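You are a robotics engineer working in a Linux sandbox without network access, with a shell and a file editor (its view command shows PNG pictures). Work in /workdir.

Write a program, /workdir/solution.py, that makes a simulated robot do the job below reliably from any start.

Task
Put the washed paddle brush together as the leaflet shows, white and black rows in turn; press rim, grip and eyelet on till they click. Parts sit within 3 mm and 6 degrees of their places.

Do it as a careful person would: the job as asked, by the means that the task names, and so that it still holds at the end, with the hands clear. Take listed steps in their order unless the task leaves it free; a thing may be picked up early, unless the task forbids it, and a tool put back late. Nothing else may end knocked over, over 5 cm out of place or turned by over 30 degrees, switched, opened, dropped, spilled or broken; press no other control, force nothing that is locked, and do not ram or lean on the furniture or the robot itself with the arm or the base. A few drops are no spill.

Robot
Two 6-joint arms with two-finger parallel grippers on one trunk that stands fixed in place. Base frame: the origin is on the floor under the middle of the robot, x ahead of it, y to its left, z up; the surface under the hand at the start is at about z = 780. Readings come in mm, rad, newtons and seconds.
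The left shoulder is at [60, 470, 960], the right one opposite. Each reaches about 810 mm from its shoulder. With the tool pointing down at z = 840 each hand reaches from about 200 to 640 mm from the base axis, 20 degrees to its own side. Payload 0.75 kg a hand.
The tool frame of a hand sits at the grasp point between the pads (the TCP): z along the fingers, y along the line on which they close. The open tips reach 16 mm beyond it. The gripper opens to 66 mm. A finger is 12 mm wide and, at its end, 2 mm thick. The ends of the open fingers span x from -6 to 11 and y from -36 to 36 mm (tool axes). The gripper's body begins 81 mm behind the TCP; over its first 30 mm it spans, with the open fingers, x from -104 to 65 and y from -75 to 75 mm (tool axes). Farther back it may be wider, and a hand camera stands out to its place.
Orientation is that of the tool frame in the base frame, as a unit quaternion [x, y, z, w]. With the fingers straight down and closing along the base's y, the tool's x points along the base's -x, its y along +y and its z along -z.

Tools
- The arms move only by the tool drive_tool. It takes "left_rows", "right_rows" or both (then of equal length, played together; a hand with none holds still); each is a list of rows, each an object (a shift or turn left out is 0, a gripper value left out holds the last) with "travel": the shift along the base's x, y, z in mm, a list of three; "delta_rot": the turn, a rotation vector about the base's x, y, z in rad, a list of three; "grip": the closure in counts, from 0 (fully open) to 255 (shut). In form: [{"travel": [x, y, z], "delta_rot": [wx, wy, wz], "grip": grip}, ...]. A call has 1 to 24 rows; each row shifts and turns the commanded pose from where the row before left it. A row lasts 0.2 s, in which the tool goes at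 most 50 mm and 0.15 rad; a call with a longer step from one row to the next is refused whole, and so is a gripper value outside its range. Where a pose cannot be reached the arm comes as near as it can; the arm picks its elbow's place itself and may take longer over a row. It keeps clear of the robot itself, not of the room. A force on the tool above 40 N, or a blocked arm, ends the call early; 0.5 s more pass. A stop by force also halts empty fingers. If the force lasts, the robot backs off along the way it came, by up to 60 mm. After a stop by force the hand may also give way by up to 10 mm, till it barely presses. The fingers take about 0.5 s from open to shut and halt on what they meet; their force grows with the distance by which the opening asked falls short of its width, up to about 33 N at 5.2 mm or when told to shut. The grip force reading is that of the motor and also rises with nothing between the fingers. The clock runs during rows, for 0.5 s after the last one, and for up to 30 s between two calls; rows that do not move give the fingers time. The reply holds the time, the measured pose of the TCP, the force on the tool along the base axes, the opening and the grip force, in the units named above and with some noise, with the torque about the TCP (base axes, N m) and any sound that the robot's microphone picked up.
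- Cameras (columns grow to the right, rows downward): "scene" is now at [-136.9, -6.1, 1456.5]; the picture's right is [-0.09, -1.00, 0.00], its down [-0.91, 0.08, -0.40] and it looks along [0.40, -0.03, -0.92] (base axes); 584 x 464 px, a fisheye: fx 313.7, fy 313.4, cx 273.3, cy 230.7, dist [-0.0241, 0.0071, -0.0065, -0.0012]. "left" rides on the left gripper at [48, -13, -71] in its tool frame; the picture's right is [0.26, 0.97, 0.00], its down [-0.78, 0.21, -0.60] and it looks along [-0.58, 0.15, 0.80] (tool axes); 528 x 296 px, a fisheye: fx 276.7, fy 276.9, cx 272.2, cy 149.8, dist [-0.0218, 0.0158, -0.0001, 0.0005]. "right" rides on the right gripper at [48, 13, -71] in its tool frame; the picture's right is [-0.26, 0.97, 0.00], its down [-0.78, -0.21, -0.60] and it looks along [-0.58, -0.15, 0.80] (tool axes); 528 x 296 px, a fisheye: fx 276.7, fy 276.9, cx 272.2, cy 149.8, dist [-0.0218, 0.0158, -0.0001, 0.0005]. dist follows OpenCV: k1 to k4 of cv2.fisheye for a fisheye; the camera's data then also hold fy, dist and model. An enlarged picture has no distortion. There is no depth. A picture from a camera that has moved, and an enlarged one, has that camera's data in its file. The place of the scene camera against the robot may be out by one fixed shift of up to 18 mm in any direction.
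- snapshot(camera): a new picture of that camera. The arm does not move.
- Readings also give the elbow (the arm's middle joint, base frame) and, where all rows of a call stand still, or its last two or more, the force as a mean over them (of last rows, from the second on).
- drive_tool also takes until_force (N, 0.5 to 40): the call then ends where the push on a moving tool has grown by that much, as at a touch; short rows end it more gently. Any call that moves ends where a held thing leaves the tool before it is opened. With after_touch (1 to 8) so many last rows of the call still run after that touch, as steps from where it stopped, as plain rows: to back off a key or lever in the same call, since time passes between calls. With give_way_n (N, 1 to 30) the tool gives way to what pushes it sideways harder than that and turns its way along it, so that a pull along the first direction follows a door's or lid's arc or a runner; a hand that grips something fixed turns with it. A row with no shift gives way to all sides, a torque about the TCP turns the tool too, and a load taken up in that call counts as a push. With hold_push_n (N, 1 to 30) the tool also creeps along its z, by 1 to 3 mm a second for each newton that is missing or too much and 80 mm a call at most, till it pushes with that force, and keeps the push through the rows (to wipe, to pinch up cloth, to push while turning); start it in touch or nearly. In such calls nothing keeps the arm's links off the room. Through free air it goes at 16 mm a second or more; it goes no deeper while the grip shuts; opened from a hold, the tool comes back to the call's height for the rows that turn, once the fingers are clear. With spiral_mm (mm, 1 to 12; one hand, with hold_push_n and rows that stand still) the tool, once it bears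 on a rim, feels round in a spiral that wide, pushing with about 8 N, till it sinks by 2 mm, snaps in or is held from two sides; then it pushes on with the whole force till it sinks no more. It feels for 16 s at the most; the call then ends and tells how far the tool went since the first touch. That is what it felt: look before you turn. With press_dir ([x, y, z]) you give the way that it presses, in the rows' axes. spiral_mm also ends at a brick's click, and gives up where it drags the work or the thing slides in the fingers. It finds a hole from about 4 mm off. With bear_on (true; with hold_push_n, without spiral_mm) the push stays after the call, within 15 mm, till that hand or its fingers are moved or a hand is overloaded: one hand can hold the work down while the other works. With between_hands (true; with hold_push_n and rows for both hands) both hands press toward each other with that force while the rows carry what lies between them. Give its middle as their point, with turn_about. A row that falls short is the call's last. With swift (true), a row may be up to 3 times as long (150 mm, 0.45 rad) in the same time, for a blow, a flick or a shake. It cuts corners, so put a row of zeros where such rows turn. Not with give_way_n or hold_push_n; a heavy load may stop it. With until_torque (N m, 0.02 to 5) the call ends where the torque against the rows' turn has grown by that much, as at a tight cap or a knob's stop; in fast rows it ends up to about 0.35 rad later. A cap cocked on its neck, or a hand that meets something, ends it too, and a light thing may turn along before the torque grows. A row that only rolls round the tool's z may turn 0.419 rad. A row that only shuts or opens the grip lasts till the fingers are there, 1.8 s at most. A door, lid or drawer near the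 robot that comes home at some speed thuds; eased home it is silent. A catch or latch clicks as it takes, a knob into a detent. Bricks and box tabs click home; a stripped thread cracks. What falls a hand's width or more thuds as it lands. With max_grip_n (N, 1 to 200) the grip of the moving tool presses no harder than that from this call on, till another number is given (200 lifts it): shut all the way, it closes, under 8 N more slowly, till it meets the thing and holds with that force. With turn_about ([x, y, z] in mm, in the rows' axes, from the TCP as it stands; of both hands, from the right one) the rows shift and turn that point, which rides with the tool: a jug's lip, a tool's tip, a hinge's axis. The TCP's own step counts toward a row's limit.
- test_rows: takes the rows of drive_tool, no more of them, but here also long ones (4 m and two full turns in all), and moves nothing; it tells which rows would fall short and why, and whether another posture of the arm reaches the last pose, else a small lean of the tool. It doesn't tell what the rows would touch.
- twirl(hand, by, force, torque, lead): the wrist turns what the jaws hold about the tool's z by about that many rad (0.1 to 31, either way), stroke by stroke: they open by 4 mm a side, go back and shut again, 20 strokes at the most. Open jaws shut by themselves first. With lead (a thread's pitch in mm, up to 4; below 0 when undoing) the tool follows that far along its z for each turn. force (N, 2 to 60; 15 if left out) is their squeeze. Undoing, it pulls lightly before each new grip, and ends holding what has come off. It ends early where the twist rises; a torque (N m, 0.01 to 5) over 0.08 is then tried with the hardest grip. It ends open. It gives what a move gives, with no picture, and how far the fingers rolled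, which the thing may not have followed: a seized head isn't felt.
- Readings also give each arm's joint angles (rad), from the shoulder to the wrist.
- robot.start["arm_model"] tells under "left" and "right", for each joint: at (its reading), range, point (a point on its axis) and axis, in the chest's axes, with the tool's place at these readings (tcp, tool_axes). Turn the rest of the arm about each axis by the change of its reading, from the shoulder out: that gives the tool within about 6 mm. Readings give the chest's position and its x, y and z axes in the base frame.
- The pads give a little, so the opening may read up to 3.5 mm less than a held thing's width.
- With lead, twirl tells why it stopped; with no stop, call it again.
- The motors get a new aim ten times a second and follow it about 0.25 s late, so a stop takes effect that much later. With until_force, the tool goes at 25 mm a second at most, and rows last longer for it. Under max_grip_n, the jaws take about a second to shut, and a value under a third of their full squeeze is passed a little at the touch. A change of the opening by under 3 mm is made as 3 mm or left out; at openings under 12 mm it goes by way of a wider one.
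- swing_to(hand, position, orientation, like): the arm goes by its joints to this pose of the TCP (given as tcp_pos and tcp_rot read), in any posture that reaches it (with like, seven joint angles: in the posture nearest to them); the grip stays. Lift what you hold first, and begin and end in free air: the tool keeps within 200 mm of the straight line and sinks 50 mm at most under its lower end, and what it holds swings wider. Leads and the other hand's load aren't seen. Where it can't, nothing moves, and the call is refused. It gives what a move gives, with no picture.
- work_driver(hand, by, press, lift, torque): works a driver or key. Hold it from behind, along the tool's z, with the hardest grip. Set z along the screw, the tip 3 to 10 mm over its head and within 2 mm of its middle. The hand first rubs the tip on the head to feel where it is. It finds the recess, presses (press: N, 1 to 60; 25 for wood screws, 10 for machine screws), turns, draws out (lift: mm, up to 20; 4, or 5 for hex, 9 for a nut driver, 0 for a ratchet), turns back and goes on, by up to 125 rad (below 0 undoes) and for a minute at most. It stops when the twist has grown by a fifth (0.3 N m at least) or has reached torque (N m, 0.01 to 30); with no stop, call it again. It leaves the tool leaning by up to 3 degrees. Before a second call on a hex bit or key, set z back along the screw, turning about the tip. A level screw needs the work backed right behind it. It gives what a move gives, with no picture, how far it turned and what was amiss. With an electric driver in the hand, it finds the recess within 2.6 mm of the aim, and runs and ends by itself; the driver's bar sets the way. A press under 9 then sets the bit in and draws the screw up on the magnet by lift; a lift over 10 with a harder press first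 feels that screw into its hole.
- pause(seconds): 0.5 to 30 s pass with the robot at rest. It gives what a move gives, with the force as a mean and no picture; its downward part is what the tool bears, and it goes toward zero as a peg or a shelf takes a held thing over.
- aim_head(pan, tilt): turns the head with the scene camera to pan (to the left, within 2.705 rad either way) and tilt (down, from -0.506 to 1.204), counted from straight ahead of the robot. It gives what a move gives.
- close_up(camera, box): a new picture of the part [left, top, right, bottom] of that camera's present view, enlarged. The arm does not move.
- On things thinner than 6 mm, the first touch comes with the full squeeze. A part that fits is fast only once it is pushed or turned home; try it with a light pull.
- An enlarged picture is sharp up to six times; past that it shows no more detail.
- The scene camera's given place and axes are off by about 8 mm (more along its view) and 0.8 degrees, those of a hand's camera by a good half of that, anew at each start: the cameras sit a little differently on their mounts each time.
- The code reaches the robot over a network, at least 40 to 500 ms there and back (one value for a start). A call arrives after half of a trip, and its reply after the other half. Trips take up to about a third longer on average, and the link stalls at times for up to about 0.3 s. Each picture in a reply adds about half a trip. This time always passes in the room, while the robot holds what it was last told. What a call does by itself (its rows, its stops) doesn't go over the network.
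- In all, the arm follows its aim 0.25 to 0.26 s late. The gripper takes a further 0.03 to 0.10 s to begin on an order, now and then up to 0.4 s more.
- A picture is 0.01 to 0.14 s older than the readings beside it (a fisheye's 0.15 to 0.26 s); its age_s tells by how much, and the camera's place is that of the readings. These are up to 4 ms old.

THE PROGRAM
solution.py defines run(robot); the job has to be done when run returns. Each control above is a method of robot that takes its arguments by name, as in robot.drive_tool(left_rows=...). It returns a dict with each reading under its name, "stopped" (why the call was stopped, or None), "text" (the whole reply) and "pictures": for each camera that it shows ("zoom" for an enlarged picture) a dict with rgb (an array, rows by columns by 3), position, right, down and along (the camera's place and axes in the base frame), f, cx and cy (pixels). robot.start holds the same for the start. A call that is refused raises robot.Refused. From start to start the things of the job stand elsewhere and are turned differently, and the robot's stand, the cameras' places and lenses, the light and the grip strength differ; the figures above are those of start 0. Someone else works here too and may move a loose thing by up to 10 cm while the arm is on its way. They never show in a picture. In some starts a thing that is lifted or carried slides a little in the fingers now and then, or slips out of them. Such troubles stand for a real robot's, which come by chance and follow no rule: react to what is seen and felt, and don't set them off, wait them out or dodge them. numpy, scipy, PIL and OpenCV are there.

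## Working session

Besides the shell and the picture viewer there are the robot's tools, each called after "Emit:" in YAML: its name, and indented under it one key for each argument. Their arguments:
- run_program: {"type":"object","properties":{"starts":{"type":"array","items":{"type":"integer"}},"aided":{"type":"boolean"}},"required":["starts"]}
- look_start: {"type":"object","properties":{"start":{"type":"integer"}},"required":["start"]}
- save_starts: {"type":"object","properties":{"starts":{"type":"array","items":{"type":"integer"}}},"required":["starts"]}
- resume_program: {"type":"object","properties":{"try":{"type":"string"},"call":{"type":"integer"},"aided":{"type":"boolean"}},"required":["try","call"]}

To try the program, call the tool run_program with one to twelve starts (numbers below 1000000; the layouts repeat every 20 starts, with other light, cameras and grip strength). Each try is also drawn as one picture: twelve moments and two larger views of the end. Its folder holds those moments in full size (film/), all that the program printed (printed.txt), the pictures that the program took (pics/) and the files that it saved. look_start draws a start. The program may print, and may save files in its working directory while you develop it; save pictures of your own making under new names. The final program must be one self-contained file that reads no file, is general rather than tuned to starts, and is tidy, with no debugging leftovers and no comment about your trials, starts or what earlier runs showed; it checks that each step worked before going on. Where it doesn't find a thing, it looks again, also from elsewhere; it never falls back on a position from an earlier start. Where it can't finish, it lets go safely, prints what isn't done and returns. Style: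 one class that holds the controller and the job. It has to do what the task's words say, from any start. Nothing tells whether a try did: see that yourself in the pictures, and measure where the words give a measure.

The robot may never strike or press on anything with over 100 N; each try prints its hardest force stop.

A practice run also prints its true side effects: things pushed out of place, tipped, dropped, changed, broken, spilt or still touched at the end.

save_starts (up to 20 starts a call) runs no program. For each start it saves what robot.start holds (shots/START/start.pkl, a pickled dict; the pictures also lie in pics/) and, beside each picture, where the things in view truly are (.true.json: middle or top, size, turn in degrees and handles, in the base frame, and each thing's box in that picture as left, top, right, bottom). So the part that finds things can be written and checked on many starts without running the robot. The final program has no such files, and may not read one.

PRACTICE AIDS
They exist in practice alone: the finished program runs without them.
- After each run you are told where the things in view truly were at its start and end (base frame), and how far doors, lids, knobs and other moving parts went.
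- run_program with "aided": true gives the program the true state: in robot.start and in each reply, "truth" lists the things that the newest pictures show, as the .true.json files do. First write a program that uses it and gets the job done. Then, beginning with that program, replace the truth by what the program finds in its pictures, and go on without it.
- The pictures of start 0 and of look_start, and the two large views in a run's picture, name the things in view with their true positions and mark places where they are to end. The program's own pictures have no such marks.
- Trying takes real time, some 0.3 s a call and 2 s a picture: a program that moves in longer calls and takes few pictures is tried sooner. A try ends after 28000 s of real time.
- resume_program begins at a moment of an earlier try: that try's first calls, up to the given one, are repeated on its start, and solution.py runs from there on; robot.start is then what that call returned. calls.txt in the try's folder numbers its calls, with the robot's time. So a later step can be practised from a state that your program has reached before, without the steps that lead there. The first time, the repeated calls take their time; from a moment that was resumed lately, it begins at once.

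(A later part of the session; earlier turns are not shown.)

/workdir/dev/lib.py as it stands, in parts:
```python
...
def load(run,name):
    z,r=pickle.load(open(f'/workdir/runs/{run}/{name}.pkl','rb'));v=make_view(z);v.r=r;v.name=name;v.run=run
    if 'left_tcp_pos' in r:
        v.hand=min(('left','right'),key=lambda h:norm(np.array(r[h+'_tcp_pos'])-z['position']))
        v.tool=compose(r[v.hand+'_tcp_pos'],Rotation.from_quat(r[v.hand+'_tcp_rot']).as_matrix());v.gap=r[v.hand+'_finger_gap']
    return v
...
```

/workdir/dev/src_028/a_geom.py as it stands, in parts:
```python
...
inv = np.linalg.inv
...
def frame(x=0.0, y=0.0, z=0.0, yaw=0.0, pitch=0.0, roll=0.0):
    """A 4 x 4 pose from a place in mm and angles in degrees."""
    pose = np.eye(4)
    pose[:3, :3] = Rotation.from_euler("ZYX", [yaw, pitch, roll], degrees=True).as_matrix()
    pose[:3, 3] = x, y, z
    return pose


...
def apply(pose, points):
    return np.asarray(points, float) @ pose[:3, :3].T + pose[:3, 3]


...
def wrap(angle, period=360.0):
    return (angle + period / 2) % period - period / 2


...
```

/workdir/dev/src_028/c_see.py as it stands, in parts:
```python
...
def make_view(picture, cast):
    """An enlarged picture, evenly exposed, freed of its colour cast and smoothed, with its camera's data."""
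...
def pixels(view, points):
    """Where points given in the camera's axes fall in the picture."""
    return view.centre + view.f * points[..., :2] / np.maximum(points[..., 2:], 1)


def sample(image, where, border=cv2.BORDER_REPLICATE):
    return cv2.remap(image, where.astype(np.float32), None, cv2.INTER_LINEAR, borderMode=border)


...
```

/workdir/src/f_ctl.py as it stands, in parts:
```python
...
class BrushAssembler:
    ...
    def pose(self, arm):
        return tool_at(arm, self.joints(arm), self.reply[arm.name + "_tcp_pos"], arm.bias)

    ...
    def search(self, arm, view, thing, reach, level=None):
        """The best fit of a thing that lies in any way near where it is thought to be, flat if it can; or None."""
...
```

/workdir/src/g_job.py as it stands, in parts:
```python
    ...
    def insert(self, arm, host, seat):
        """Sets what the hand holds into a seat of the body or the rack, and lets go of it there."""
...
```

```bash
cd /workdir; grep -n "INSERT row 7" runs/029_start38/log.txt; awk '/PICK .* row 7/{f=1} f' runs/029_start38/log.txt | head -75 | cut -c1-150
```

```text
673 PICK left row 7 (390 138 791 y176 t0) grasp 7 lean 25 stretch 538 call 417
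682    fit 132 refit rack 0.89 0.60 0.6 [-0.5 -0.3 -0.4  0.  -0.1 -0.1] z780.0 T(398 135 788 y-95)
682    fit 133 stand row 7 0.79 0.78 1.0 [ 0.   0.   0.1 -0.4  1.4  0.2] z791.0 T(398 135 803 y-95)
704    settle 5 [ 1.4 -0.3 -1.2  0.3 -0.9 -0.3]
704    fit 134 refit rack 0.88 0.46 0.5 [ 0.4 -0.2 -0.  -0.   0.1 -0. ] z779.9 T(398 135 788 y-95)
708    settle 1 [ 0.4  0.5  0.   0.4 -0.6 -0.2]
708    fit 135 refit rack 0.87 0.46 0.5 [-0.1  0.   0.3  0.  -0.   0. ] z780.2 T(398 135 788 y-95)
714    fit 136 fit row 7 0.66 0.59 0.8 [-0.1  0.1  0.4 -0.4 -0.3 -0.1] z834.3 T(398 134 846 y-95)
714    fit 137 fit row 7 0.66 0.59 0.7 [-0.   0.1  0.8 -0.3 -0.5 -0.2] z834.8 T(398 134 846 y-95)
714  held 32.6 [-0.1 -0.4  0.7 -0.9 -0.3 -0.1]
714 PUT row 7 (396 -40 780 y75 t0)
720    fit 138 fit row 7 0.66 0.59 0.3 [-0.  -0.   0.2  0.  -0.  -0.1] z807.0 T(400 -43 819 y164)
720    fit 139 fit row 7 0.60 0.58 0.3 [-0.1  0.9 -3.3  7.6 -0.1 -0.7] z803.5 T(400 -43 819 y164)
726  sunk put 1.6 4.0
728  sunk put 5.4 7.2
733  put [ 1.9  2.  -0.6  0.2 -0.8 -0.7]
749    fit 140 best_ body 0.83 0.81 0.9 [ 0.4 -3.4 -0.5 -0.2  0.5 -1. ] z779.4 T(482 32 785 y-91)
749    fit 141 best_ body 0.83 0.80 0.9 [ 0.4 -3.4 -0.5 -0.2  0.4 -1. ] z779.5 T(482 32 785 y-91)
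749    fit 142 best_ body 0.83 0.81 0.9 [ 0.4 -3.4 -0.7 -0.   0.5 -1. ] z779.3 T(482 32 785 y-91)
749    fit 143 best_ body 0.83 0.80 0.9 [ 0.4 -3.5 -0.2 -0.1  0.2 -1.1] z779.7 T(482 32 785 y-91)
749    fit 144 best_ body 0.63 0.80 0.6 [13.5 -3.7 -0.2 -0.1  0.  -1.1] z779.7 T(482 32 785 y-91)
749    fit 145 adopt rack 0.88 0.23 0.8 [ 0.6  1.   0.3 -0.  -0.  -0.8] z780.5 T(397 135 788 y-95)
749    fit 146 adopt row 7 0.68 0.74 0.2 [ 1.6  1.4  3.9  1.9  0.1 -2.2] z783.3 T(400 -41 791 y164)
761    fit 147 best_ rack 0.92 0.85 0.9 [ 0.6  1.4  0.3  0.1 -0.2 -0.9] z780.4 T(397 135 788 y-95)
761    fit 148 best_ rack 0.92 0.85 0.9 [ 0.7  1.4  0.2  0.2 -0.3 -0.9] z780.4 T(397 135 788 y-95)
761    fit 149 best_ rack 0.92 0.85 0.9 [ 0.6  1.4  0.4  0.1 -0.2 -0.9] z780.6 T(397 135 788 y-95)
761    fit 150 best_ rack 0.92 0.85 0.9 [ 0.6  1.4  0.4  0.  -0.1 -0.9] z780.6 T(397 135 788 y-95)
761    fit 151 best_ rack 0.92 0.85 0.9 [ 0.6  1.4  0.3  0.  -0.1 -0.9] z780.5 T(397 135 788 y-95)
761 PICK right row 7 (394 -36 783 y72 t2) grasp 6 lean 15 stretch 537 call 470
770    fit 152 refit row 7 0.41 0.74 0.8 [-2.3  1.5 -0.4  0.  -0.3  1.4] z782.9 T(400 -41 791 y164)
774    fit 153 best_ row 7 0.41 0.83 -1.0 [ 11.9 -50.4  20.7 -96.9 -13.8  13.1] z802.2 T(400 -41 791 y164)
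774    fit 154 best_ row 7 0.36 0.82 -1.0 [  8.3 -53.1  13.5 -92.2 -13.   13.5] z794.9 T(400 -41 791 y164)
774    fit 155 best_ row 7 0.42 0.84 -1.0 [ 14.6 -50.1  18.1 -96.1 -13.   13.7] z799.7 T(400 -41 791 y164)
774    fit 156 best_ row 7 0.30 0.70 0.0 [ 16.7 -52.    1.1 -91.3 -12.4  13.8] z782.7 T(400 -41 791 y164)
774    fit 157 best_ row 7 0.32 0.77 1.0 [ 24.6 -43.5   0.5 -91.3 -12.3  13.8] z782.5 T(400 -41 791 y164)
782    fit 158 best_ row 7 0.57 0.84 1.0 [ -5.2  94.2 -18.4  86.5 -16.9 -16.6] z768.3 T(400 -41 791 y164)
782    fit 159 best_ row 7 0.48 0.84 -0.9 [ -8.   88.1  -5.3  88.  -16.7 -16.5] z781.2 T(400 -41 791 y164)
782    fit 160 best_ row 7 0.61 0.82 0.9 [ -8.5  98.7 -29.   88.8 -18.1 -16.3] z757.9 T(400 -41 791 y164)
782    fit 161 best_ row 7 0.46 0.83 -0.8 [ -8.7  88.1  -4.   86.5 -17.7 -18. ] z782.5 T(400 -41 791 y164)
782    fit 162 best_ row 7 0.52 0.81 1.0 [-16.8  94.6  -4.3  86.9 -14.9 -15.3] z782.3 T(400 -41 791 y164)
796    fit 163 best_ row 7 0.41 0.81 0.9 [ -14.6   36.9   38.5   -2.  -178.7    8.8] z792.8 T(400 -41 791 y164)
796    fit 164 best_ row 7 0.60 0.87 0.8 [ -14.8   28.4   37.9   -1.9 -179.    -2.5] z784.4 T(400 -41 791 y164)
796    fit 165 best_ row 7 0.42 0.81 0.9 [  -2.6   37.1   38.3   -2.  -178.7    9.2] z793.2 T(400 -41 791 y164)
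796    fit 166 best_ row 7 0.41 0.82 -0.1 [ -13.5   26.3   37.4   -1.5 -179.3    3.8] z782.3 T(400 -41 791 y164)
796    fit 167 best_ row 7 0.37 0.81 0.3 [  -3.    26.3   37.3   -1.5 -178.9    3.8] z782.5 T(400 -41 791 y164)
796 TROUBLE the row 7 was not found call 482
810 SURVEY ['row 7(409 244 782 y-4 t90)'] call 493
846    fit 168 best_ row 7 0.44 0.83 0.1 [-11.2  -9.6   4.1   0.4 179.5   7.6] z772.9 T(395 108 802 y-95)
846    fit 169 best_ row 7 0.37 0.84 -0.0 [ -8.4 -24.6   2.6  -0.5 179.4   7.8] z757.9 T(395 108 802 y-95)
846    fit 170 best_ row 7 0.57 0.84 -1.0 [-11.4   7.    0.1   7.   -0.5   0.3] z789.5 T(395 108 802 y-95)
846    fit 171 best_ row 7 0.31 0.82 0.2 [-13.9  -0.2   5.3   0.  179.6   0. ] z782.3 T(395 108 802 y-95)
846    fit 172 best_ row 7 0.32 0.79 0.2 [ -3.1  -0.2   5.4   0.  179.5  -0. ] z782.3 T(395 108 802 y-95)
853    fit 173 best_ row 7 0.50 0.88 -0.3 [-20.   11.9   0.4   2.4  -0.2   0.3] z794.4 T(395 108 802 y-95)
853    fit 174 best_ row 7 0.41 0.83 1.0 [-24.8 -27.2   2.6   0.3 179.    3. ] z755.3 T(395 108 802 y-95)
853    fit 175 best_ row 7 0.40 0.83 1.0 [-21.2   7.7   4.7   0.1 179.1   3. ] z790.2 T(395 108 802 y-95)
853    fit 176 best_ row 7 0.38 0.82 1.0 [-22.9   0.    4.2   0.  179.1   0. ] z782.5 T(395 108 802 y-95)
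853    fit 177 best_ row 7 0.39 0.81 1.0 [-12.    0.    4.3   0.  179.6   0. ] z782.5 T(395 108 802 y-95)
853 TROUBLE the row 7 was not found call 499
870 SURVEY ['row 7(658 180 782 y-176 t90)'] call 510
908    fit 178 best_ row 7 0.51 0.86 0.8 [  4.  -20.8  23.9  -1.4 176.7   4.3] z761.7 T(481 11 799 y-91)
908    fit 179 best_ row 7 0.32 0.83 0.9 [  1.1 -28.   12.7  -0.4  -1.6   0. ] z754.5 T(481 11 799 y-91)
908    fit 180 best_ row 7 0.54 0.82 0.7 [  9.3 -17.5  24.5  -2.1 177.    1.6] z765.0 T(481 11 799 y-91)
908    fit 181 best_ row 7 0.21 0.82 1.0 [7.1 0.  0.  0.  0.2 0. ] z782.5 T(481 11 799 y-91)
908    fit 182 best_ row 7 0.22 0.81 1.0 [16.1  0.  -1.   0.  -2.  -0. ] z782.5 T(481 11 799 y-91)
908  flat None
922    fit 183 best_ row 7 0.29 0.58 -0.8 [  27.     3.2   18.6   -0.  -179.4  -11.3] z767.9 T(481 11 799 y-91)
922    fit 184 best_ row 7 0.26 0.63 1.0 [ 15.1   5.    6.9   3.1 178.6   1.6] z769.8 T(481 11 799 y-91)
922    fit 185 best_ row 7 0.27 0.66 1.0 [  5.2  16.9  -3.1   2.7 177.7   1.7] z781.7 T(481 11 799 y-91)
922    fit 186 best_ row 7 0.25 0.71 0.9 [  2.7  17.3  -3.4  -2.1 179.6   1.7] z782.2 T(481 11 799 y-91)
922    fit 187 best_ row 7 0.30 0.75 0.4 [ 9.4 17.4  0.9  1.1  0.8  1.4] z782.2 T(481 11 799 y-91)
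922  second None
932    fit 188 best_ row 7 0.60 0.84 0.8 [  8.4 -26.7  17.2  -0.2 177.2   5.9] z755.8 T(481 11 799 y-91)
932    fit 189 best_ row 7 0.54 0.82 0.7 [ -1.3 -13.6  20.5  -0.3 176.6   2.1] z768.9 T(481 11 799 y-91)
932    fit 190 best_ row 7 0.51 0.82 0.8 [ -3.5 -26.2  16.6  -0.4 176.3   4.5] z756.3 T(481 11 799 y-91)
932    fit 191 best_ row 7 0.49 0.82 0.7 [ -0.8  -0.1  24.2  -0.  177.5  -0. ] z782.4 T(481 11 799 y-91)
```

```bash
cd /workdir; python3 dev/show.py 3 0.8 29_38 146 152 157c 160 164 164c
```

```text
(no output)
```

View /workdir/v/a.png

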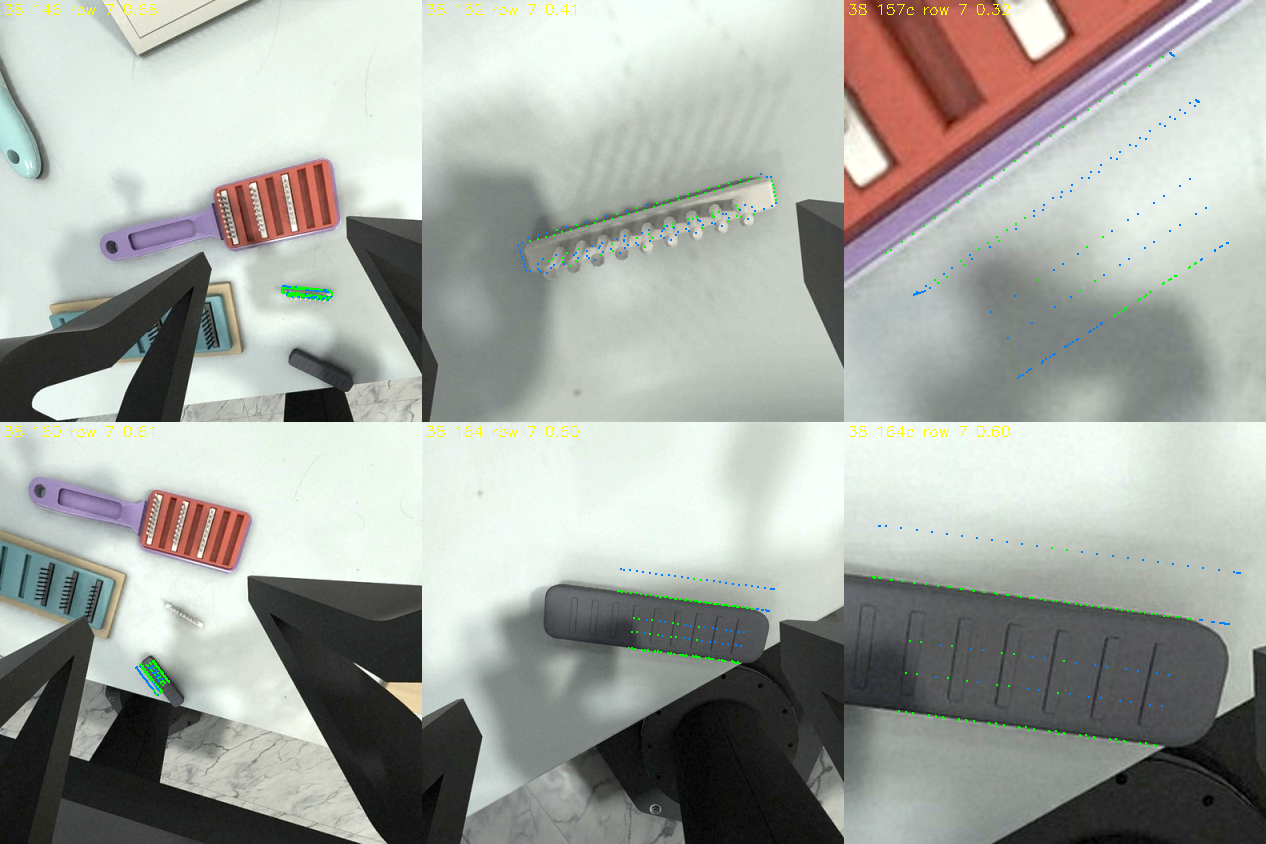

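```bash
cd /workdir; awk '/PICK .* cushion/{f=1} f' runs/029_start22/log.txt | grep -v "fit [0-9]* \(fit\|best\|refit\)" | head -64 | cut -c1-120; echo; awk '/CHECK/{f=1} f' runs/029_start30/log.txt | awk '/grip/{f=1} f' | head -40 | cut -c1-130
```

```text
232 PICK right cushion (395 -140 785 y175 t5) grasp 15 lean 5 stretch 460 call 118
249    settle 2 [ 0.2  0.2  0.1 -0.2 -0.  -0.1]
255  held 48.0 [-0.1  0.1  1.   0.3  0.3 -0.3]
255 PUT cushion (332 -40 780 y15 t0)
269  sunk put 3.9 10.9
273  put [-0.3 -0.1  1.9 -0.  -0.1  0.1]
273 SPOT (460 120 780 y75 t0) 4s
273 PICK right body (443 -162 781 y-99 t0) grasp 16 lean 15 stretch 591 call 147
298    settle 4 [ 0.8  0.1 -0.1 -0.2 -0.3  0. ]
304  held 23.0 [ 0.   0.1 -0.1 -0.2 -0.1  0.1]
304 PUT body (460 120 780 y75 t0)
318  sunk put 3.9 11.3
323  put [-0.2 -0.2  2.   0.  -0.1  0.2]
335    fit 74 adopt cushion 0.78 0.10 1.0 [-2.2  3.4 -0.4 -0.1 -0.7  0.7] z781.4 T(339 -53 785 y-164)
352 PICK left cushion (332 -39 779 y15 t0) grasp 4 lean -5 stretch 588 call 192
366    settle 1 [ 0.4 -0.1  0.3  0.2 -0.   0.1]
372  held 48.0 [ 0.1  0.   3.4  0.1  0.2 -0.2]
372 INSERT cushion (460 122 780 y76 t0) stretch 528 call 208
390    settle 2 [-1.7  0.9 -4.9  0.3  0.8  0.1]
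390    settle 0 [-1.4  0.9 -4.9  0.3  0.8  0. ]
393  sunk insert [ 0.   1.5  3.3  0.6  0.  -0.1] 8.0
394  contact [-0.1  1.2  3.3  0.5  0.3  0.1] out 3.7 T(466 108 791 y76)
394  early -0.1
403    settle 1 [-1.6  0.8 -4.8  0.1  0.7  0.2]
448    settle 16 [-2.6  1.5 -6.2  0.4  1.   0.1]
450  sunk insert [-0.   1.4  3.   0.5  0.3 -0.1] 6.4
451  contact [-0.2  1.   3.2  0.6  0.4  0.1] out 3.7 T(466 108 791 y76)
451  early -0.3
461    settle 1 [-0.7  1.2 -5.2  0.1  0.2  0.1]
472    settle 4 [-1.5  1.4 -5.5  0.   0.3  0. ]
474  sunk insert [-0.5  0.2  2.5 -0.   0.3 -0. ] 8.6
475  contact [-0.3 -0.5  2.3 -0.2  0.2 -0. ] out 2.6 T(465 109 790 y76)
475  early -0.9
494    settle 4 [-0.2  0.5 -3.6  0.4  0.6 -0. ]
536    settle 15 [-1.2  0.8 -5.1  0.8  1.   0.1]
538  sunk insert [ 0.6  0.8  2.8  0.9 -0.2 -0.3] 9.0
539  contact [ 0.5  0.6  2.9  1.  -0.2 -0. ] out 3.5 T(465 109 791 y76)
539  early -0.6
553    settle 2 [-1.6  0.6 -5.9 -0.   0.4 -0. ]
578    settle 9 [-1.3  1.3 -6.5  0.2  0.2  0.1]
580  sunk insert [-0.5 -0.9  2.9 -0.4  0.1 -0.1] 7.3
581  contact [-0.7 -1.   3.  -0.5  0.2 -0.1] out 3.3 T(464 110 791 y76)
581  early -0.3
594    settle 2 [-1.4  1.4 -5.9 -0.   0.3  0.1]
596    settle 1 [-1.3  1.1 -6.1 -0.   0.4 -0. ]
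598  sunk insert [-1.  -1.1  2.7 -0.1  0.5 -0. ] 7.4
600  contact [-0.7 -0.6  2.5 -0.3  0.5 -0.2] out 3.0 T(464 110 790 y76)
600  early -1.0
610    settle 1 [-1.6  1.  -5.5  0.1  1.2 -0. ]
616    settle 2 [-1.4  1.1 -6.3  0.5  1.  -0. ]
618  sunk insert [-0.8  2.   3.2  0.7  0.1 -0.1] 8.0
619  contact [-0.5  2.1  3.1  0.8  0.1 -0.1] out 3.5 T(466 110 791 y77)
619  early -0.4
629    settle 1 [-2.   1.1 -6.9  0.3  0.4  0.1]
632    settle 1 [-1.1  0.7 -3.9  0.2  0.2  0. ]
634  sunk insert [-0.   1.6  3.3  0.3 -0.1 -0. ] 8.9
635  contact [ 0.2  1.6  3.2  0.3 -0.   0.1] out 3.4 T(466 110 791 y77)
635  early 0.0
644    settle 1 [-1.   0.5 -3.6  0.3 -0.   0.1]
667    settle 8 [-1.6  1.4 -6.   0.6  0.5  0. ]
669  sunk insert [ 0.8  0.1  3.1  0.4 -0.4  0. ] 7.1
670  contact [ 1.1 -0.1  2.8  0.3 -0.3  0.2] out 3.1 T(464 109 791 y77)
670  early -0.6
683    settle 2 [-1.4  0.4 -6.1  0.1  0.2  0. ]

779 CHECK ['rim', 'grip', 'eyelet']
779 PICK right rim (458 -226 788 y91 t0) grasp 16 lean 15 stretch 449 call 561
788    fit 206 refit rim 0.92 0.82 0.9 [ 0.1  0.  -0.  -0.   0.  -0. ] z787.9 T(468 -235 793 y-90)
796    settle 1 [-0.6 -0.3  0.1 -0.4  0.  -0.2]
796    fit 207 refit rim 0.91 0.81 0.9 [-0.2 -0.1  0.3  0.  -0.   0. ] z788.1 T(468 -235 793 y-90)
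802    fit 208 fit rim 0.88 0.77 0.9 [-0.  -0.   0.  -0.   0.3 -0.1] z830.6 T(468 -236 836 y-90)
802    fit 209 fit rim 0.88 0.77 0.9 [-0.  -0.   0.  -0.   0.3 -0.1] z830.6 T(468 -236 836 y-90)
802  held 57.0 [-0.5 -0.   0.4 -0.   0.7 -0.1]
802 PUT rim (364 8 780 y90 t0)
807    fit 210 fit rim 0.84 0.77 0.8 [-0.2  0.  -0.1  0.  -0.2 -0. ] z805.9 T(377 0 812 y-91)
807    fit 211 fit rim 0.84 0.77 0.8 [-0.2  0.  -0.1  0.  -0.2 -0. ] z805.9 T(377 0 812 y-91)
812  sunk put 0.6 4.2
814  sunk put 4.3 10.0
817  put [-1.8  0.2 -1.6 -0.1  0.5  0.2]
827    fit 212 best_ rim 0.82 0.82 1.0 [ 5.2 -2.1  1.   0.6 -0.1 -2.2] z779.4 T(379 -1 785 y-91)
827    fit 213 best_ rim 0.82 0.82 1.0 [ 5.2 -2.1  1.1  0.6  0.  -2.1] z779.5 T(379 -1 785 y-91)
827    fit 214 best_ rim 0.83 0.82 1.0 [ 5.2 -2.   0.8  0.8 -0.6 -2.3] z779.2 T(379 -1 785 y-91)
827    fit 215 best_ rim 0.83 0.82 1.0 [ 5.2 -2.1  1.   0.1 -0.5 -2.3] z779.4 T(379 -1 785 y-91)
827    fit 216 best_ rim 0.65 0.82 0.2 [-2.3 -1.8  1.   0.1 -0.5 -2.3] z779.4 T(379 -1 785 y-91)
827 PICK left rim (366 11 779 y88 t0) grasp 6 lean 15 stretch 533 call 594
833    fit 217 refit rim 0.79 0.82 1.0 [ 0.1 -0.   0.1 -0.   0.   0.4] z779.4 T(379 -1 785 y-91)
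852    settle 5 [ 1.2  0.2 -0.1  1.1 -0.9 -0. ]
852    fit 218 refit rim 0.84 0.79 1.0 [ 0.5  1.5 -0.  -0.  -0.1 -0.5] z779.4 T(378 0 785 y-92)
858    fit 219 fit rim 0.81 0.75 1.0 [ 0.  -0.   0.4 -0.2  0.5 -0.4] z822.4 T(379 1 828 y-91)
858    fit 220 fit rim 0.81 0.75 1.0 [ 0.1 -0.   0.6 -0.6  0.6 -0.4] z822.5 T(379 1 828 y-91)
858  held 57.4 [ 0.9 -0.   0.5 -0.2 -0.8 -0.4]
858 INSERT rim (503 220 779 y-91 t0) stretch 506 call 622
864    fit 221 fit rim 0.85 0.75 1.0 [-0.   0.   0.1 -0.4 -0.1  0.1] z814.0 T(515 210 819 y-90)
864    fit 222 refit body 0.67 0.38 0.9 [ 0.  -0.2 -0.1  0.  -0.1 -0.1] z778.9 T(515 269 785 y-90)
867    fit 223 fit rim 0.87 0.75 1.0 [-0.1 -0.   0.  -0.1 -0.2 -0. ] z803.2 T(514 209 809 y-91)
867    fit 224 refit body 0.75 0.31 0.8 [-0.3  0.2  0.1 -0.  -0.   0.1] z779.0 T(515 269 785 y-90)
873    settle 1 [-2.   0.5 -6.1 -0.1  0.6  0. ]
873    fit 225 fit rim 0.87 0.75 1.0 [-0.1  0.  -0.2  0.1 -0.5 -0.2] z798.4 T(516 209 804 y-90)
873    fit 226 refit body 0.72 0.22 0.6 [ 0.1  0.  -0.  -0.   0.  -0. ] z779.0 T(515 269 785 y-90)
902    settle 10 [-1.3  0.6 -5.1 -0.6  0.1 -0. ]
904  sunk insert [ 0.3  1.3  2.   0.8 -1.  -0.2] 5.4
905    fit 227 fit rim 0.87 0.75 0.8 [ 0.1 -0.1  0.3 -0.  -0.1  0.1] z788.3 T(513 210 794 y-90)
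905    fit 228 refit body 0.76 0.17 0.5 [-0.  -0.5  0.3 -0.   0.  -0.1] z779.3 T(514 270 785 y-91)
905  contact [ 0.3  0.8  2.   0.8 -1.   0.1] out 3.2 T(513 210 794 y-90)
911    fit 229 refit body 0.80 0.26 1.0 [ 0.1 -0.4  0.3  0.  -0.  -0.3] z779.7 T(514 270 785 y-91)
```

```bash
cd /workdir; awk '$1>=335 && $1<=380' runs/029_start22/log.txt | cut -c1-130; grep CAL runs/029_start22/log.txt; echo; awk '$1>=925 && $1<=1010' runs/029_start30/log.txt | cut -c1-130;  grep -h " held" runs/02[6789]_start*/log.txt | awk '{g=$3; z=$0; sub(/.*\[/,"",z); split(z,a," "); k=(g>52)?"rim":(g>44)?"cush":(g>29)?"row":(g>19)?"body":(g>15.8)?"eye":"grip"; s[k]=s[k]" "a[3]} END{for(k in s)if(k!="row")print k,s[k]}'
```

```text
335    fit 69 best_ body 0.79 0.90 0.9 [ 3.3  1.1 -6.8 -3.9  2.2  0.5] z775.3 T(450 51 785 y76)
335    fit 70 best_ body 0.85 0.90 0.8 [ 2.2  1.  -1.4 -1.  -0.1  0.3] z780.6 T(450 51 785 y76)
335    fit 71 best_ body 0.85 0.90 0.8 [ 2.3  0.9 -1.1 -1.5 -0.2  0.2] z780.9 T(450 51 785 y76)
335    fit 72 best_ body 0.85 0.90 0.8 [ 2.2  1.2 -2.  -0.   0.1  0.3] z780.1 T(450 51 785 y76)
335    fit 73 best_ body 0.85 0.90 0.8 [ 2.3  1.2 -2.  -0.   0.1  0.3] z780.1 T(450 51 785 y76)
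335    fit 74 adopt cushion 0.78 0.10 1.0 [-2.2  3.4 -0.4 -0.1 -0.7  0.7] z781.4 T(339 -53 785 y-164)
352    fit 75 best_ cushion 0.88 0.84 1.0 [ 0.9  0.7 -2.5  0.5  0.1  0.4] z779.3 T(339 -53 785 y-164)
352    fit 76 best_ cushion 0.88 0.84 1.0 [ 0.9  0.7 -2.5  0.4  0.1  0.4] z779.4 T(339 -53 785 y-164)
352    fit 77 best_ cushion 0.88 0.84 1.0 [ 0.9  0.7 -2.5  0.5  0.1  0.4] z779.4 T(339 -53 785 y-164)
352    fit 78 best_ cushion 0.88 0.84 1.0 [ 0.9  0.6 -2.4  0.   0.1  0.4] z779.4 T(339 -53 785 y-164)
352    fit 79 best_ cushion 0.88 0.84 1.0 [ 0.9  0.6 -2.4  0.   0.1  0.4] z779.4 T(339 -53 785 y-164)
352 PICK left cushion (332 -39 779 y15 t0) grasp 4 lean -5 stretch 588 call 192
358    fit 80 refit cushion 0.87 0.88 1.0 [ 0.1  0.4 -0.3 -0.  -0.  -0.3] z779.2 T(339 -53 785 y-164)
366    settle 1 [ 0.4 -0.1  0.3  0.2 -0.   0.1]
366    fit 81 refit cushion 0.86 0.88 1.0 [ 0.2  0.2  0.1 -0.  -0.1  0. ] z779.3 T(339 -53 785 y-164)
372    fit 82 fit cushion 0.84 0.85 0.6 [-0.4  0.   2.9  0.1  0.3 -0.2] z825.2 T(339 -53 830 y-164)
372    fit 83 fit cushion 0.84 0.85 0.5 [-0.6  0.   3.   0.   0.4 -0.2] z825.3 T(339 -53 830 y-164)
372  held 48.0 [ 0.1  0.   3.4  0.1  0.2 -0.2]
372 INSERT cushion (460 122 780 y76 t0) stretch 528 call 208
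378    fit 84 fit cushion 0.83 0.85 0.5 [ 0.  -0.   0.1 -0.   0.1 -0. ] z811.1 T(464 110 815 y76)
378    fit 85 refit body 0.85 0.43 0.8 [-0.5 -0.3 -0.   0.   0.  -0. ] z780.1 T(450 51 785 y76)
82 CAL left True [ -0.  -3.  -3.  34.  26. -39.] [ 1.5 17.6  0. ] call 40
134 CAL right False [0. 0. 0. 0. 0. 0.] [-8.1 -0.3  0. ] call 70
191 CAL right True [  0.  -0.   2.  52.  10. -26.] [-9.5 16.2  0. ] call 104

926    ! press None ['heard: snap']
926  press 20 [-0.2  0.1 -1. ] [3.8, -2.7, 22.3]
940    fit 232 best_ grip 0.94 0.77 0.3 [ 2.8  3.5 -2.5 -2.7 -0.4 -2.6] z787.3 T(378 -280 794 y-86)
940    fit 233 best_ grip 0.95 0.74 0.2 [ 2.3  3.6 -3.8 -3.7  1.6 -2.3] z786.0 T(378 -280 794 y-86)
940    fit 234 best_ grip 0.86 0.78 0.2 [ 4.3  3.3  1.  -0.1 -1.5 -2.8] z790.8 T(378 -280 794 y-86)
940    fit 235 best_ grip 0.78 0.78 0.1 [ 2.9  5.  -9.6 -0.5 -0.5 -2.7] z780.2 T(378 -280 794 y-86)
940    fit 236 best_ grip 0.78 0.78 0.1 [ 2.9  5.  -9.6 -0.5 -0.5 -2.7] z780.2 T(378 -280 794 y-86)
940    fit 237 best_ grip 0.84 0.78 0.2 [ 0.5  0.1  1.9  3.2 -2.  -0.3] z787.5 T(378 -280 794 y-86)
940    fit 238 best_ grip 0.81 0.78 0.2 [ 0.9 -0.1  2.7  3.2 -2.  -0.3] z788.2 T(378 -280 794 y-86)
940    fit 239 best_ grip 0.84 0.78 0.2 [ 0.5  0.1  1.8  3.2 -2.  -0.3] z787.3 T(378 -280 794 y-86)
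940  flat (369 -273 787 y95 t0)
940    fit 240 adopt board 0.94 0.13 1.0 [ 3.8 -1.3 -0.  -0.   0.   0.4] z777.1 T(480 -235 787 y-90)
940 PICK right grip (373 -275 787 y95 t0) grasp 16 lean 15 stretch 349 call 693
946    fit 241 refit grip 0.72 0.74 0.2 [-0.5 -0.1 -0.3  0.   0.   0.1] z787.1 T(378 -280 794 y-86)
951    settle 0 [ 0.1  0.4  0.6 -0.1  0.1 -0.1]
951    fit 242 refit grip 0.73 0.73 0.6 [ 0.   0.1 -0.   0.   0.  -0.1] z787.1 T(378 -280 794 y-86)
954 TROUBLE the fingers did not close on the grip call 703
966    fit 243 best_ grip 0.86 0.74 1.0 [ 0.4  3.9 -0.1  0.5  0.6 -1. ] z787.1 T(374 -280 794 y-87)
966    fit 244 best_ grip 0.86 0.74 1.0 [ 0.1  3.9  1.   0.4  3.3 -1. ] z788.1 T(374 -280 794 y-87)
966    fit 245 best_ grip 0.85 0.74 1.0 [ 0.5  3.9 -0.6  0.5 -1.1 -1. ] z786.5 T(374 -280 794 y-87)
966    fit 246 best_ grip 0.67 0.74 1.0 [-0.5  2.9 -7.5 -0.   0.  -1.2] z779.6 T(374 -280 794 y-87)
966    fit 247 best_ grip 0.56 0.74 1.0 [-0.2  3.7 -6.8  0.  -0.  -1. ] z780.3 T(374 -280 794 y-87)
966    fit 248 best_ grip 0.85 0.74 1.0 [-0.   0.1  1.2 -0.4 -3.3 -0. ] z787.1 T(374 -280 794 y-87)
966    fit 249 best_ grip 0.85 0.74 1.0 [-0.1  0.1  1.3 -0.4 -3.3 -0. ] z787.2 T(374 -280 794 y-87)
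966    fit 250 best_ grip 0.85 0.74 1.0 [ 0.   0.1  1.2 -0.4 -3.3 -0. ] z787.2 T(374 -280 794 y-87)
966  flat (369 -275 787 y94 t0)
966    fit 251 adopt board 0.88 0.23 0.9 [-2.7 -1.9  0.  -0.  -0.  -1. ] z777.1 T(476 -236 787 y-91)
966 PICK right grip (369 -275 787 y94 t0) grasp 4 lean -5 stretch 363 call 710
974    fit 252 refit grip 0.66 0.78 1.0 [-0.3  0.1  0.9  0.  -0.  -0.1] z788.0 T(374 -280 794 y-87)
979    settle 0 [-0.3 -0.5 -0.3  0.1 -0.   0. ]
979    fit 253 refit grip 0.74 0.78 0.9 [ 1.1 -0.4 -0.9 -0.   0.1  0.1] z787.1 T(374 -280 794 y-87)
985    fit 254 fit grip 0.84 0.52 1.0 [-1.4  0.1 -0.1  0.1  0.4  0.4] z830.6 T(375 -281 838 y-86)
985    fit 255 fit grip 0.86 0.52 1.0 [-1.6  0.2  0.2  0.4  0.8  0.3] z830.9 T(375 -281 838 y-86)
985  held 14.1 [-0.7  0.1 -1.2  0.1  0.4  0.4]
985 PUT grip (348 -8 780 y90 t0)
990    fit 256 fit grip 0.84 0.52 1.0 [-0.1  0.1  0.2  0.2  0.3 -0.1] z808.9 T(357 -13 817 y-91)
990    fit 257 fit grip 0.85 0.52 1.0 [-0.2  0.1  0.3  0.4  0.4 -0.2] z809.0 T(357 -13 817 y-91)
994  sunk put -0.1 5.9
996  sunk put 3.8 12.1
1001  put [-2.6  0.8 -2.1  0.5  0.9  0.1]
1010    fit 258 best_ grip 0.81 0.78 1.0 [ 7.3  2.2  5.4  1.2 -0.8 -2. ] z783.2 T(358 -15 786 y-91)
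1010    fit 259 best_ grip 0.73 0.78 0.6 [ 6.1 -0.7 23.3  0.2 -1.1 -2.1] z801.0 T(358 -15 786 y-91)
1010    fit 260 best_ grip 0.76 0.77 0.8 [  6.6  -0.4  10.3 -10.4   0.   -2. ] z788.1 T(358 -15 786 y-91)
1010    fit 261 best_ grip 0.88 0.78 1.0 [ 7.4  2.4  2.  -0.5 -0.9 -2. ] z779.8 T(358 -15 786 y-91)
1010    fit 262 best_ grip 0.86 0.78 1.0 [ 7.1  2.4  2.3 -0.5 -0.9 -2. ] z780.0 T(358 -15 786 y-91)
1010    fit 263 best_ grip 0.88 0.78 1.0 [ 1.1  0.4 -4.2  0.  -0.  -0. ] z779.8 T(358 -15 786 y-91)
1010    fit 264 best_ grip 0.86 0.78 1.0 [ 0.7  0.4 -4.   0.   0.   0. ] z780.0 T(358 -15 786 y-91)
1010    fit 265 best_ grip 0.86 0.78 1.0 [ 1.1  0.4 -4.1  0.  -0.  -0. ] z779.9 T(358 -15 786 y-91)
1010  flat (345 -3 780 y88 t0)
1010 PICK left grip (345 -3 780 y88 t0) grasp 6 lean 15 stretch 525 call 738
rim  0.2 0.3 -0.4 0.9 -1.3 -0.1 0.5 0.2 -0.8 0.2 -0.4 -0.6 0.9 0.2 -1.3  a -0.2 0.4  a 0.4 -0.3 0.1 0.5 -0.4 -0.3 -1. 1.1 -0.6 -0.2 0.9 0.3 -0.5 0.4 -0.8 0.4 0.5 0.3 0.5 -0.2 0.8 1.2
body  0.7 -0.6 -1.5 4.8 -2. -0.1 0.2 4.3 0.5 0.2 0.6 -0.9 -0.6 0.6 -0.9 -0.1 0.6 0.2
cush  -0.7 1. -1.3 0.4 0.6 -0.9 1.1 1. -0.2 0.8 1.1 -0. 0.7 -0.1 0.7 0.6 -0.1 1.2 0.7 0.5 -0.4 0.6 1.6 0.3 0.4 -0.1 1. 1.4 0.5 1. 3.4 1.4 0.2 1.8 1.6 -1.2 0.8 0.2 -1. 1.2 -0.2 -0.
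eye  0.1 -0.1 -0.1 -0.3 0.1 0.6 0.5 1.4 0.1 -0.6 -0.1 1. 0.5 -0.3 -0.5 -0.1 -0.5
grip  0.7 0.3 -0.8 -0.4 -2.5 0.4 0.3 0.5 0.2 -1.2 -0.4 0.3 5.3 -2. 1. -0.7 0.1 -1.2 -0. 0.2 0. 0.4
```

```bash
cd /workdir; python3 dev/show.py 2 0.9 29_30 240 242 251 253; grep -n "" runs/029_start30/calls.txt | sed -n '698,706p' | cut -c1-200
```

```text
698:698 949.3 s drive_tool
699:699 950.1 s swing_to
700:700 951.3 s pause
701:701 951.4 s close_up
702:702 952.9 s drive_tool
703:703 954.2 s drive_tool
704:704 955.2 s drive_tool
705:705 956.8 s drive_tool
706:706 957.8 s drive_tool
```

View /workdir/v/a.png

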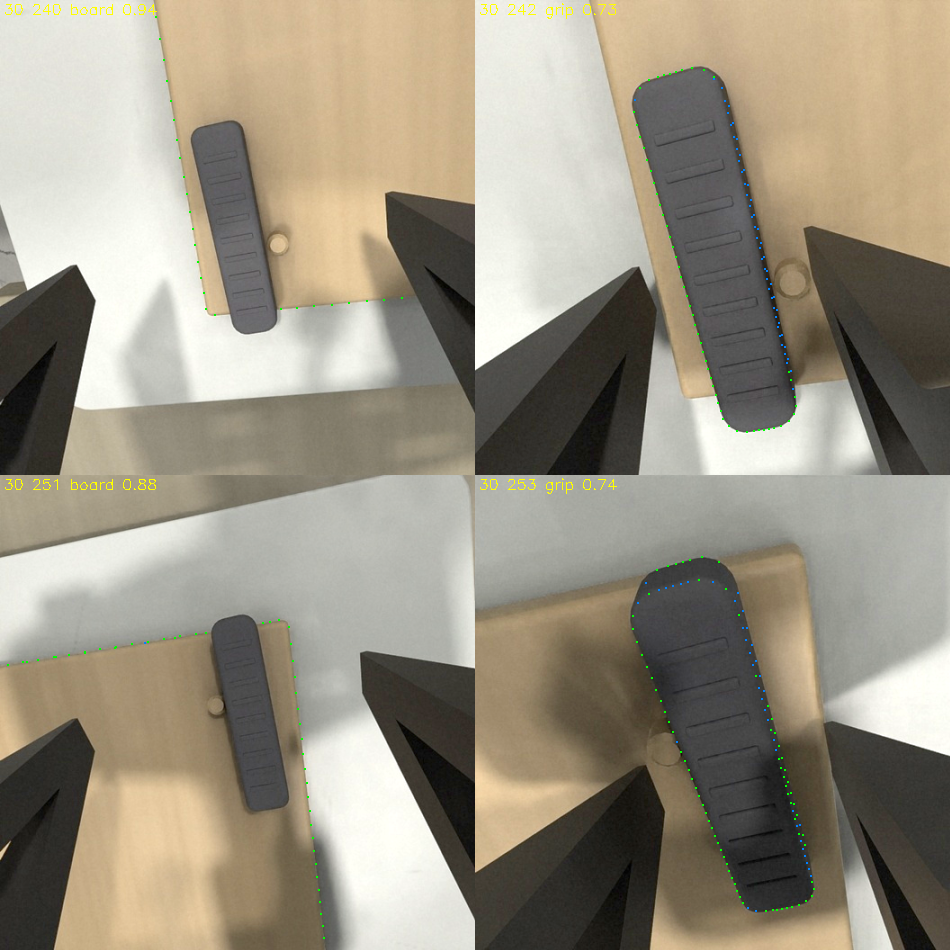

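```bash
cd /workdir; cat > dev/t30.py <<'EOF'
from lib import *
import glob
ims=[]
for r in ['029_start22','029_start24','029_start25','029_start30','029_start38','029_start39','028_start26','028_start34']:
    im=cv2.imread(f'runs/{r}/over1.png');f,c,pose,truth=pickle.load(open(f'runs/{r}/over1.pkl','rb'))
    v=make_view(dict(rgb=im[...,::-1],f=f,cx=c[0],cy=c[1],position=pose[:3,3],right=pose[:3,0],down=pose[:3,1],along=pose[:3,2]),np.zeros(3))
    L=[l for l in open(f'runs/{r}/log.txt') if 'SURVEY' in l][0];import re
    x,y,z,yaw=map(float,re.search(r'board\((\S+) (\S+) (\S+) y(\S+) ',L).groups());print(r,x,y,yaw)
    B=frame(x,y,788,wrap(yaw,180))
    g=np.stack(np.broadcast_arrays(np.arange(-130,130,.5)[None,:],np.arange(85,-85,-.5)[:,None],0.),2)
    ims.append(sample(im,pixels(v,apply(inv(v.pose)@B,g))))
cv2.imwrite('v/a.png',np.vstack([np.hstack(ims[i:i+2]) for i in range(0,8,2)]))
EOF
cd dev && python3 -c "import os;os.chdir('/workdir');import sys;sys.path.insert(0,'dev');exec(open('dev/t30.py').read())"; cat /workdir/dev/lib.py
```

```text
029_start22 418.0 -325.0 0.0
029_start24 480.0 -310.0 0.0
029_start25 422.0 -345.0 3.0
029_start30 468.0 -225.0 0.0
029_start38 478.0 -332.0 0.0
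029_start39 500.0 -300.0 3.0
028_start26 482.0 -172.0 179.0
028_start34 450.0 -355.0 0.0
import pickle,sys,glob,time
for f in sorted(glob.glob('/workdir/src/[a-d]_*.py')): exec(compile(open(f).read(),f,'exec'))
from scipy.optimize import least_squares
np.set_printoptions(suppress=True,linewidth=160,precision=2)
def load(run,name):
    z,r=pickle.load(open(f'/workdir/runs/{run}/{name}.pkl','rb'));v=make_view(z);v.r=r;v.name=name;v.run=run
    if 'left_tcp_pos' in r:
        v.hand=min(('left','right'),key=lambda h:norm(np.array(r[h+'_tcp_pos'])-z['position']))
        v.tool=compose(r[v.hand+'_tcp_pos'],Rotation.from_quat(r[v.hand+'_tcp_rot']).as_matrix());v.gap=r[v.hand+'_finger_gap']
    return v
_cal={}
def fingers(v):
    key=(v.run,v.hand)
    if key not in _cal:
        try:u=load(v.run,f'fin_{v.hand}0')
        except FileNotFoundError:u=None
        if u is None:_cal[key]=(inv(v.pose)@v.tool,5)
        else:
            T=inv(u.pose)@u.tool
            f=fit_edges(u,finger_shape(u.gap),T,T,np.array([5,5,5,.01,.01,.01]),np.zeros((0,6,4)),5)
            print('cal',key,inv(f.pose)[:3,3],round(f.match,2));_cal[key]=(f.pose,1)
    T,g=_cal[key];return moved(T,finger_shape(v.gap).solids,g)
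def bright(rgb):return np.clip(255*(rgb/np.percentile(rgb,99.5))**.8,0,255).astype('u1')
def draw(v,shape,T,screens,s=1,txt='',crop=False):
    p=edge_profiles(v,shape,T,screens,14,.5);im=bright(v.rgb);o=np.zeros(2)
    if crop and p is not None:
        lo,hi=p.where.min(0),p.where.max(0);w=int(min(528,(hi-lo).max()+30));o=np.clip(((lo+hi-w)/2).astype(int),0,528-w)
        im=im[o[1]:o[1]+w,o[0]:o[0]+w];s=s*528/w
    im=cv2.resize(im,None,fx=s,fy=s,interpolation=cv2.INTER_CUBIC if s>1 else cv2.INTER_AREA)
    if p is not None:
        sh,w=nearest_edges(p,.5,1.)
        for u,a,b in zip(p.where-o,sh,w):
            x,y=np.round((u+.5)*s-1).astype(int)
            if 0<=x<im.shape[1] and 0<=y<im.shape[0]:im[y:y+2,x:x+2]=(0,255,0) if abs(a)<1.2 and b>.3 else (0,128,255)
    cv2.putText(im,txt,(3,14),0,.5,(255,255,0),1)
    return im
def save(ims,cols,name='v/a.png'):
    h=max(i.shape[0] for i in ims);w=max(i.shape[1] for i in ims)
    W=np.zeros((h*((len(ims)+cols-1)//cols),w*cols,3),'u1')
    for k,i in enumerate(ims):W[h*(k//cols):h*(k//cols)+i.shape[0],w*(k%cols):w*(k%cols)+i.shape[1]]=i
    cv2.imwrite('/workdir/'+name,W[...,::-1])
def bundle(views,model,par,free,widths):
    par=dict(par)
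    for wd in widths:
        sh=model(par);obs=[]
        for v in views:
            p=edge_profiles(v,sh,v.T,v.scr,int(6*wd)+4,.5);s,w=nearest_edges(p,.5,wd);obs.append((p,s,w*p.trust))
        D=[]
        for k in free:
            q=dict(par);q[k]+=1e-3;D.append((model(q).edges-sh.edges)[:,:3]/1e-3)
        D=np.array(D);n=len(free);J=[];r=[];W=[]
        for k,(p,s,w) in enumerate(obs):
            j=np.zeros((len(s),n+6*len(views)));j[:,:n]=(D[:,p.index]*p.jacobian[:,:3]).sum(2).T;j[:,n+6*k:][:,:6]=p.jacobian
            J.append(j);r.append(s);W.append(w)
        J=np.vstack(J);r=np.concatenate(r);W=np.concatenate(W);x=np.zeros(J.shape[1])
        L=np.diag(np.r_[np.full(n,1.),np.tile([.01,.01,.01,100,100,100],len(views))])
        for it in range(8):
            w=W/(1+((r-J@x)/(.6*wd))**2)**2;x=np.linalg.solve((J.T*w)@J+L,(J.T*w)@r)
        for k,d in zip(free,x):par[k]+=d
        for k,v in enumerate(views):v.T=nudge(v.T,x[n+6*k:][:6])
    print('res',np.median(np.abs(r-J@x)).round(2),{k:round(float(par[k]),2) for k in free})
    return par
def truth(run):
    t=pickle.load(open(f'/workdir/runs/{run}/truth.pkl','rb'));return t
def rectify(v,Tco,z,x0,x1,y0,y1,s):
    X,Y=np.meshgrid(np.arange(x0,x1,1/s),np.arange(y1,y0,-1/s))
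    im=sample(bright(v.rgb),pixels(v,apply(Tco,np.stack([X,Y,X*0+z],-1))))
    for x in range(int(np.ceil(x0/5))*5,int(x1),5):
        u=int(round((x-x0)*s));cv2.line(im,(u,0),(u,12 if x%10 else 24),(255,255,0),1)
        if x%10==0:cv2.putText(im,str(x),(u+2,24),0,0.4,(255,255,0),1)
    for y in range(int(np.ceil(y0/5))*5,int(y1),5):
        u=int(round((y1-y)*s));cv2.line(im,(0,u),(12 if y%10 else 24,u),(255,255,0),1)
        if y%10==0:cv2.putText(im,str(y),(12,u-2),0,0.4,(255,255,0),1)
    return im
import json
def true_pose(start,name):
    for c in['scene','left','right']:
        for x in json.load(open(f'/workdir/shots/{start}/pics/000_{c}.true.json'))['things']:
            if name in x['name']:return frame(x['centre'][0],x['centre'][1],x['foot_top_z'][0],x['yaw'])
def gather(names,thing,local,shape,spread=np.array([12,12,7,.04,.04,.07]),doubt=2):
    V=[]
    for run,ns in names.items():
        for n in ns.split():
            v=load(run,n);v.scr=fingers(v);T0=inv(v.pose)@true_pose(int(run.split('start')[1]),thing)@local;t=time.time()
            T=fit_colour(v,shape,T0,spread,v.scr);f=fit_edges(v,shape,T,T0,spread,v.scr,doubt);v.T=f.pose;v.T0=T0;v.Tc=T;v.match=f.match
            o=offset(T0,v.T);print(run[-2:],n,o[:3].round(1),np.degrees(o[3:]).round(1),'colour off',offset(v.T,T)[:3].round(1),round(f.match,2),round(f.share,2),round(time.time()-t,2));V.append(v)
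    return V
```

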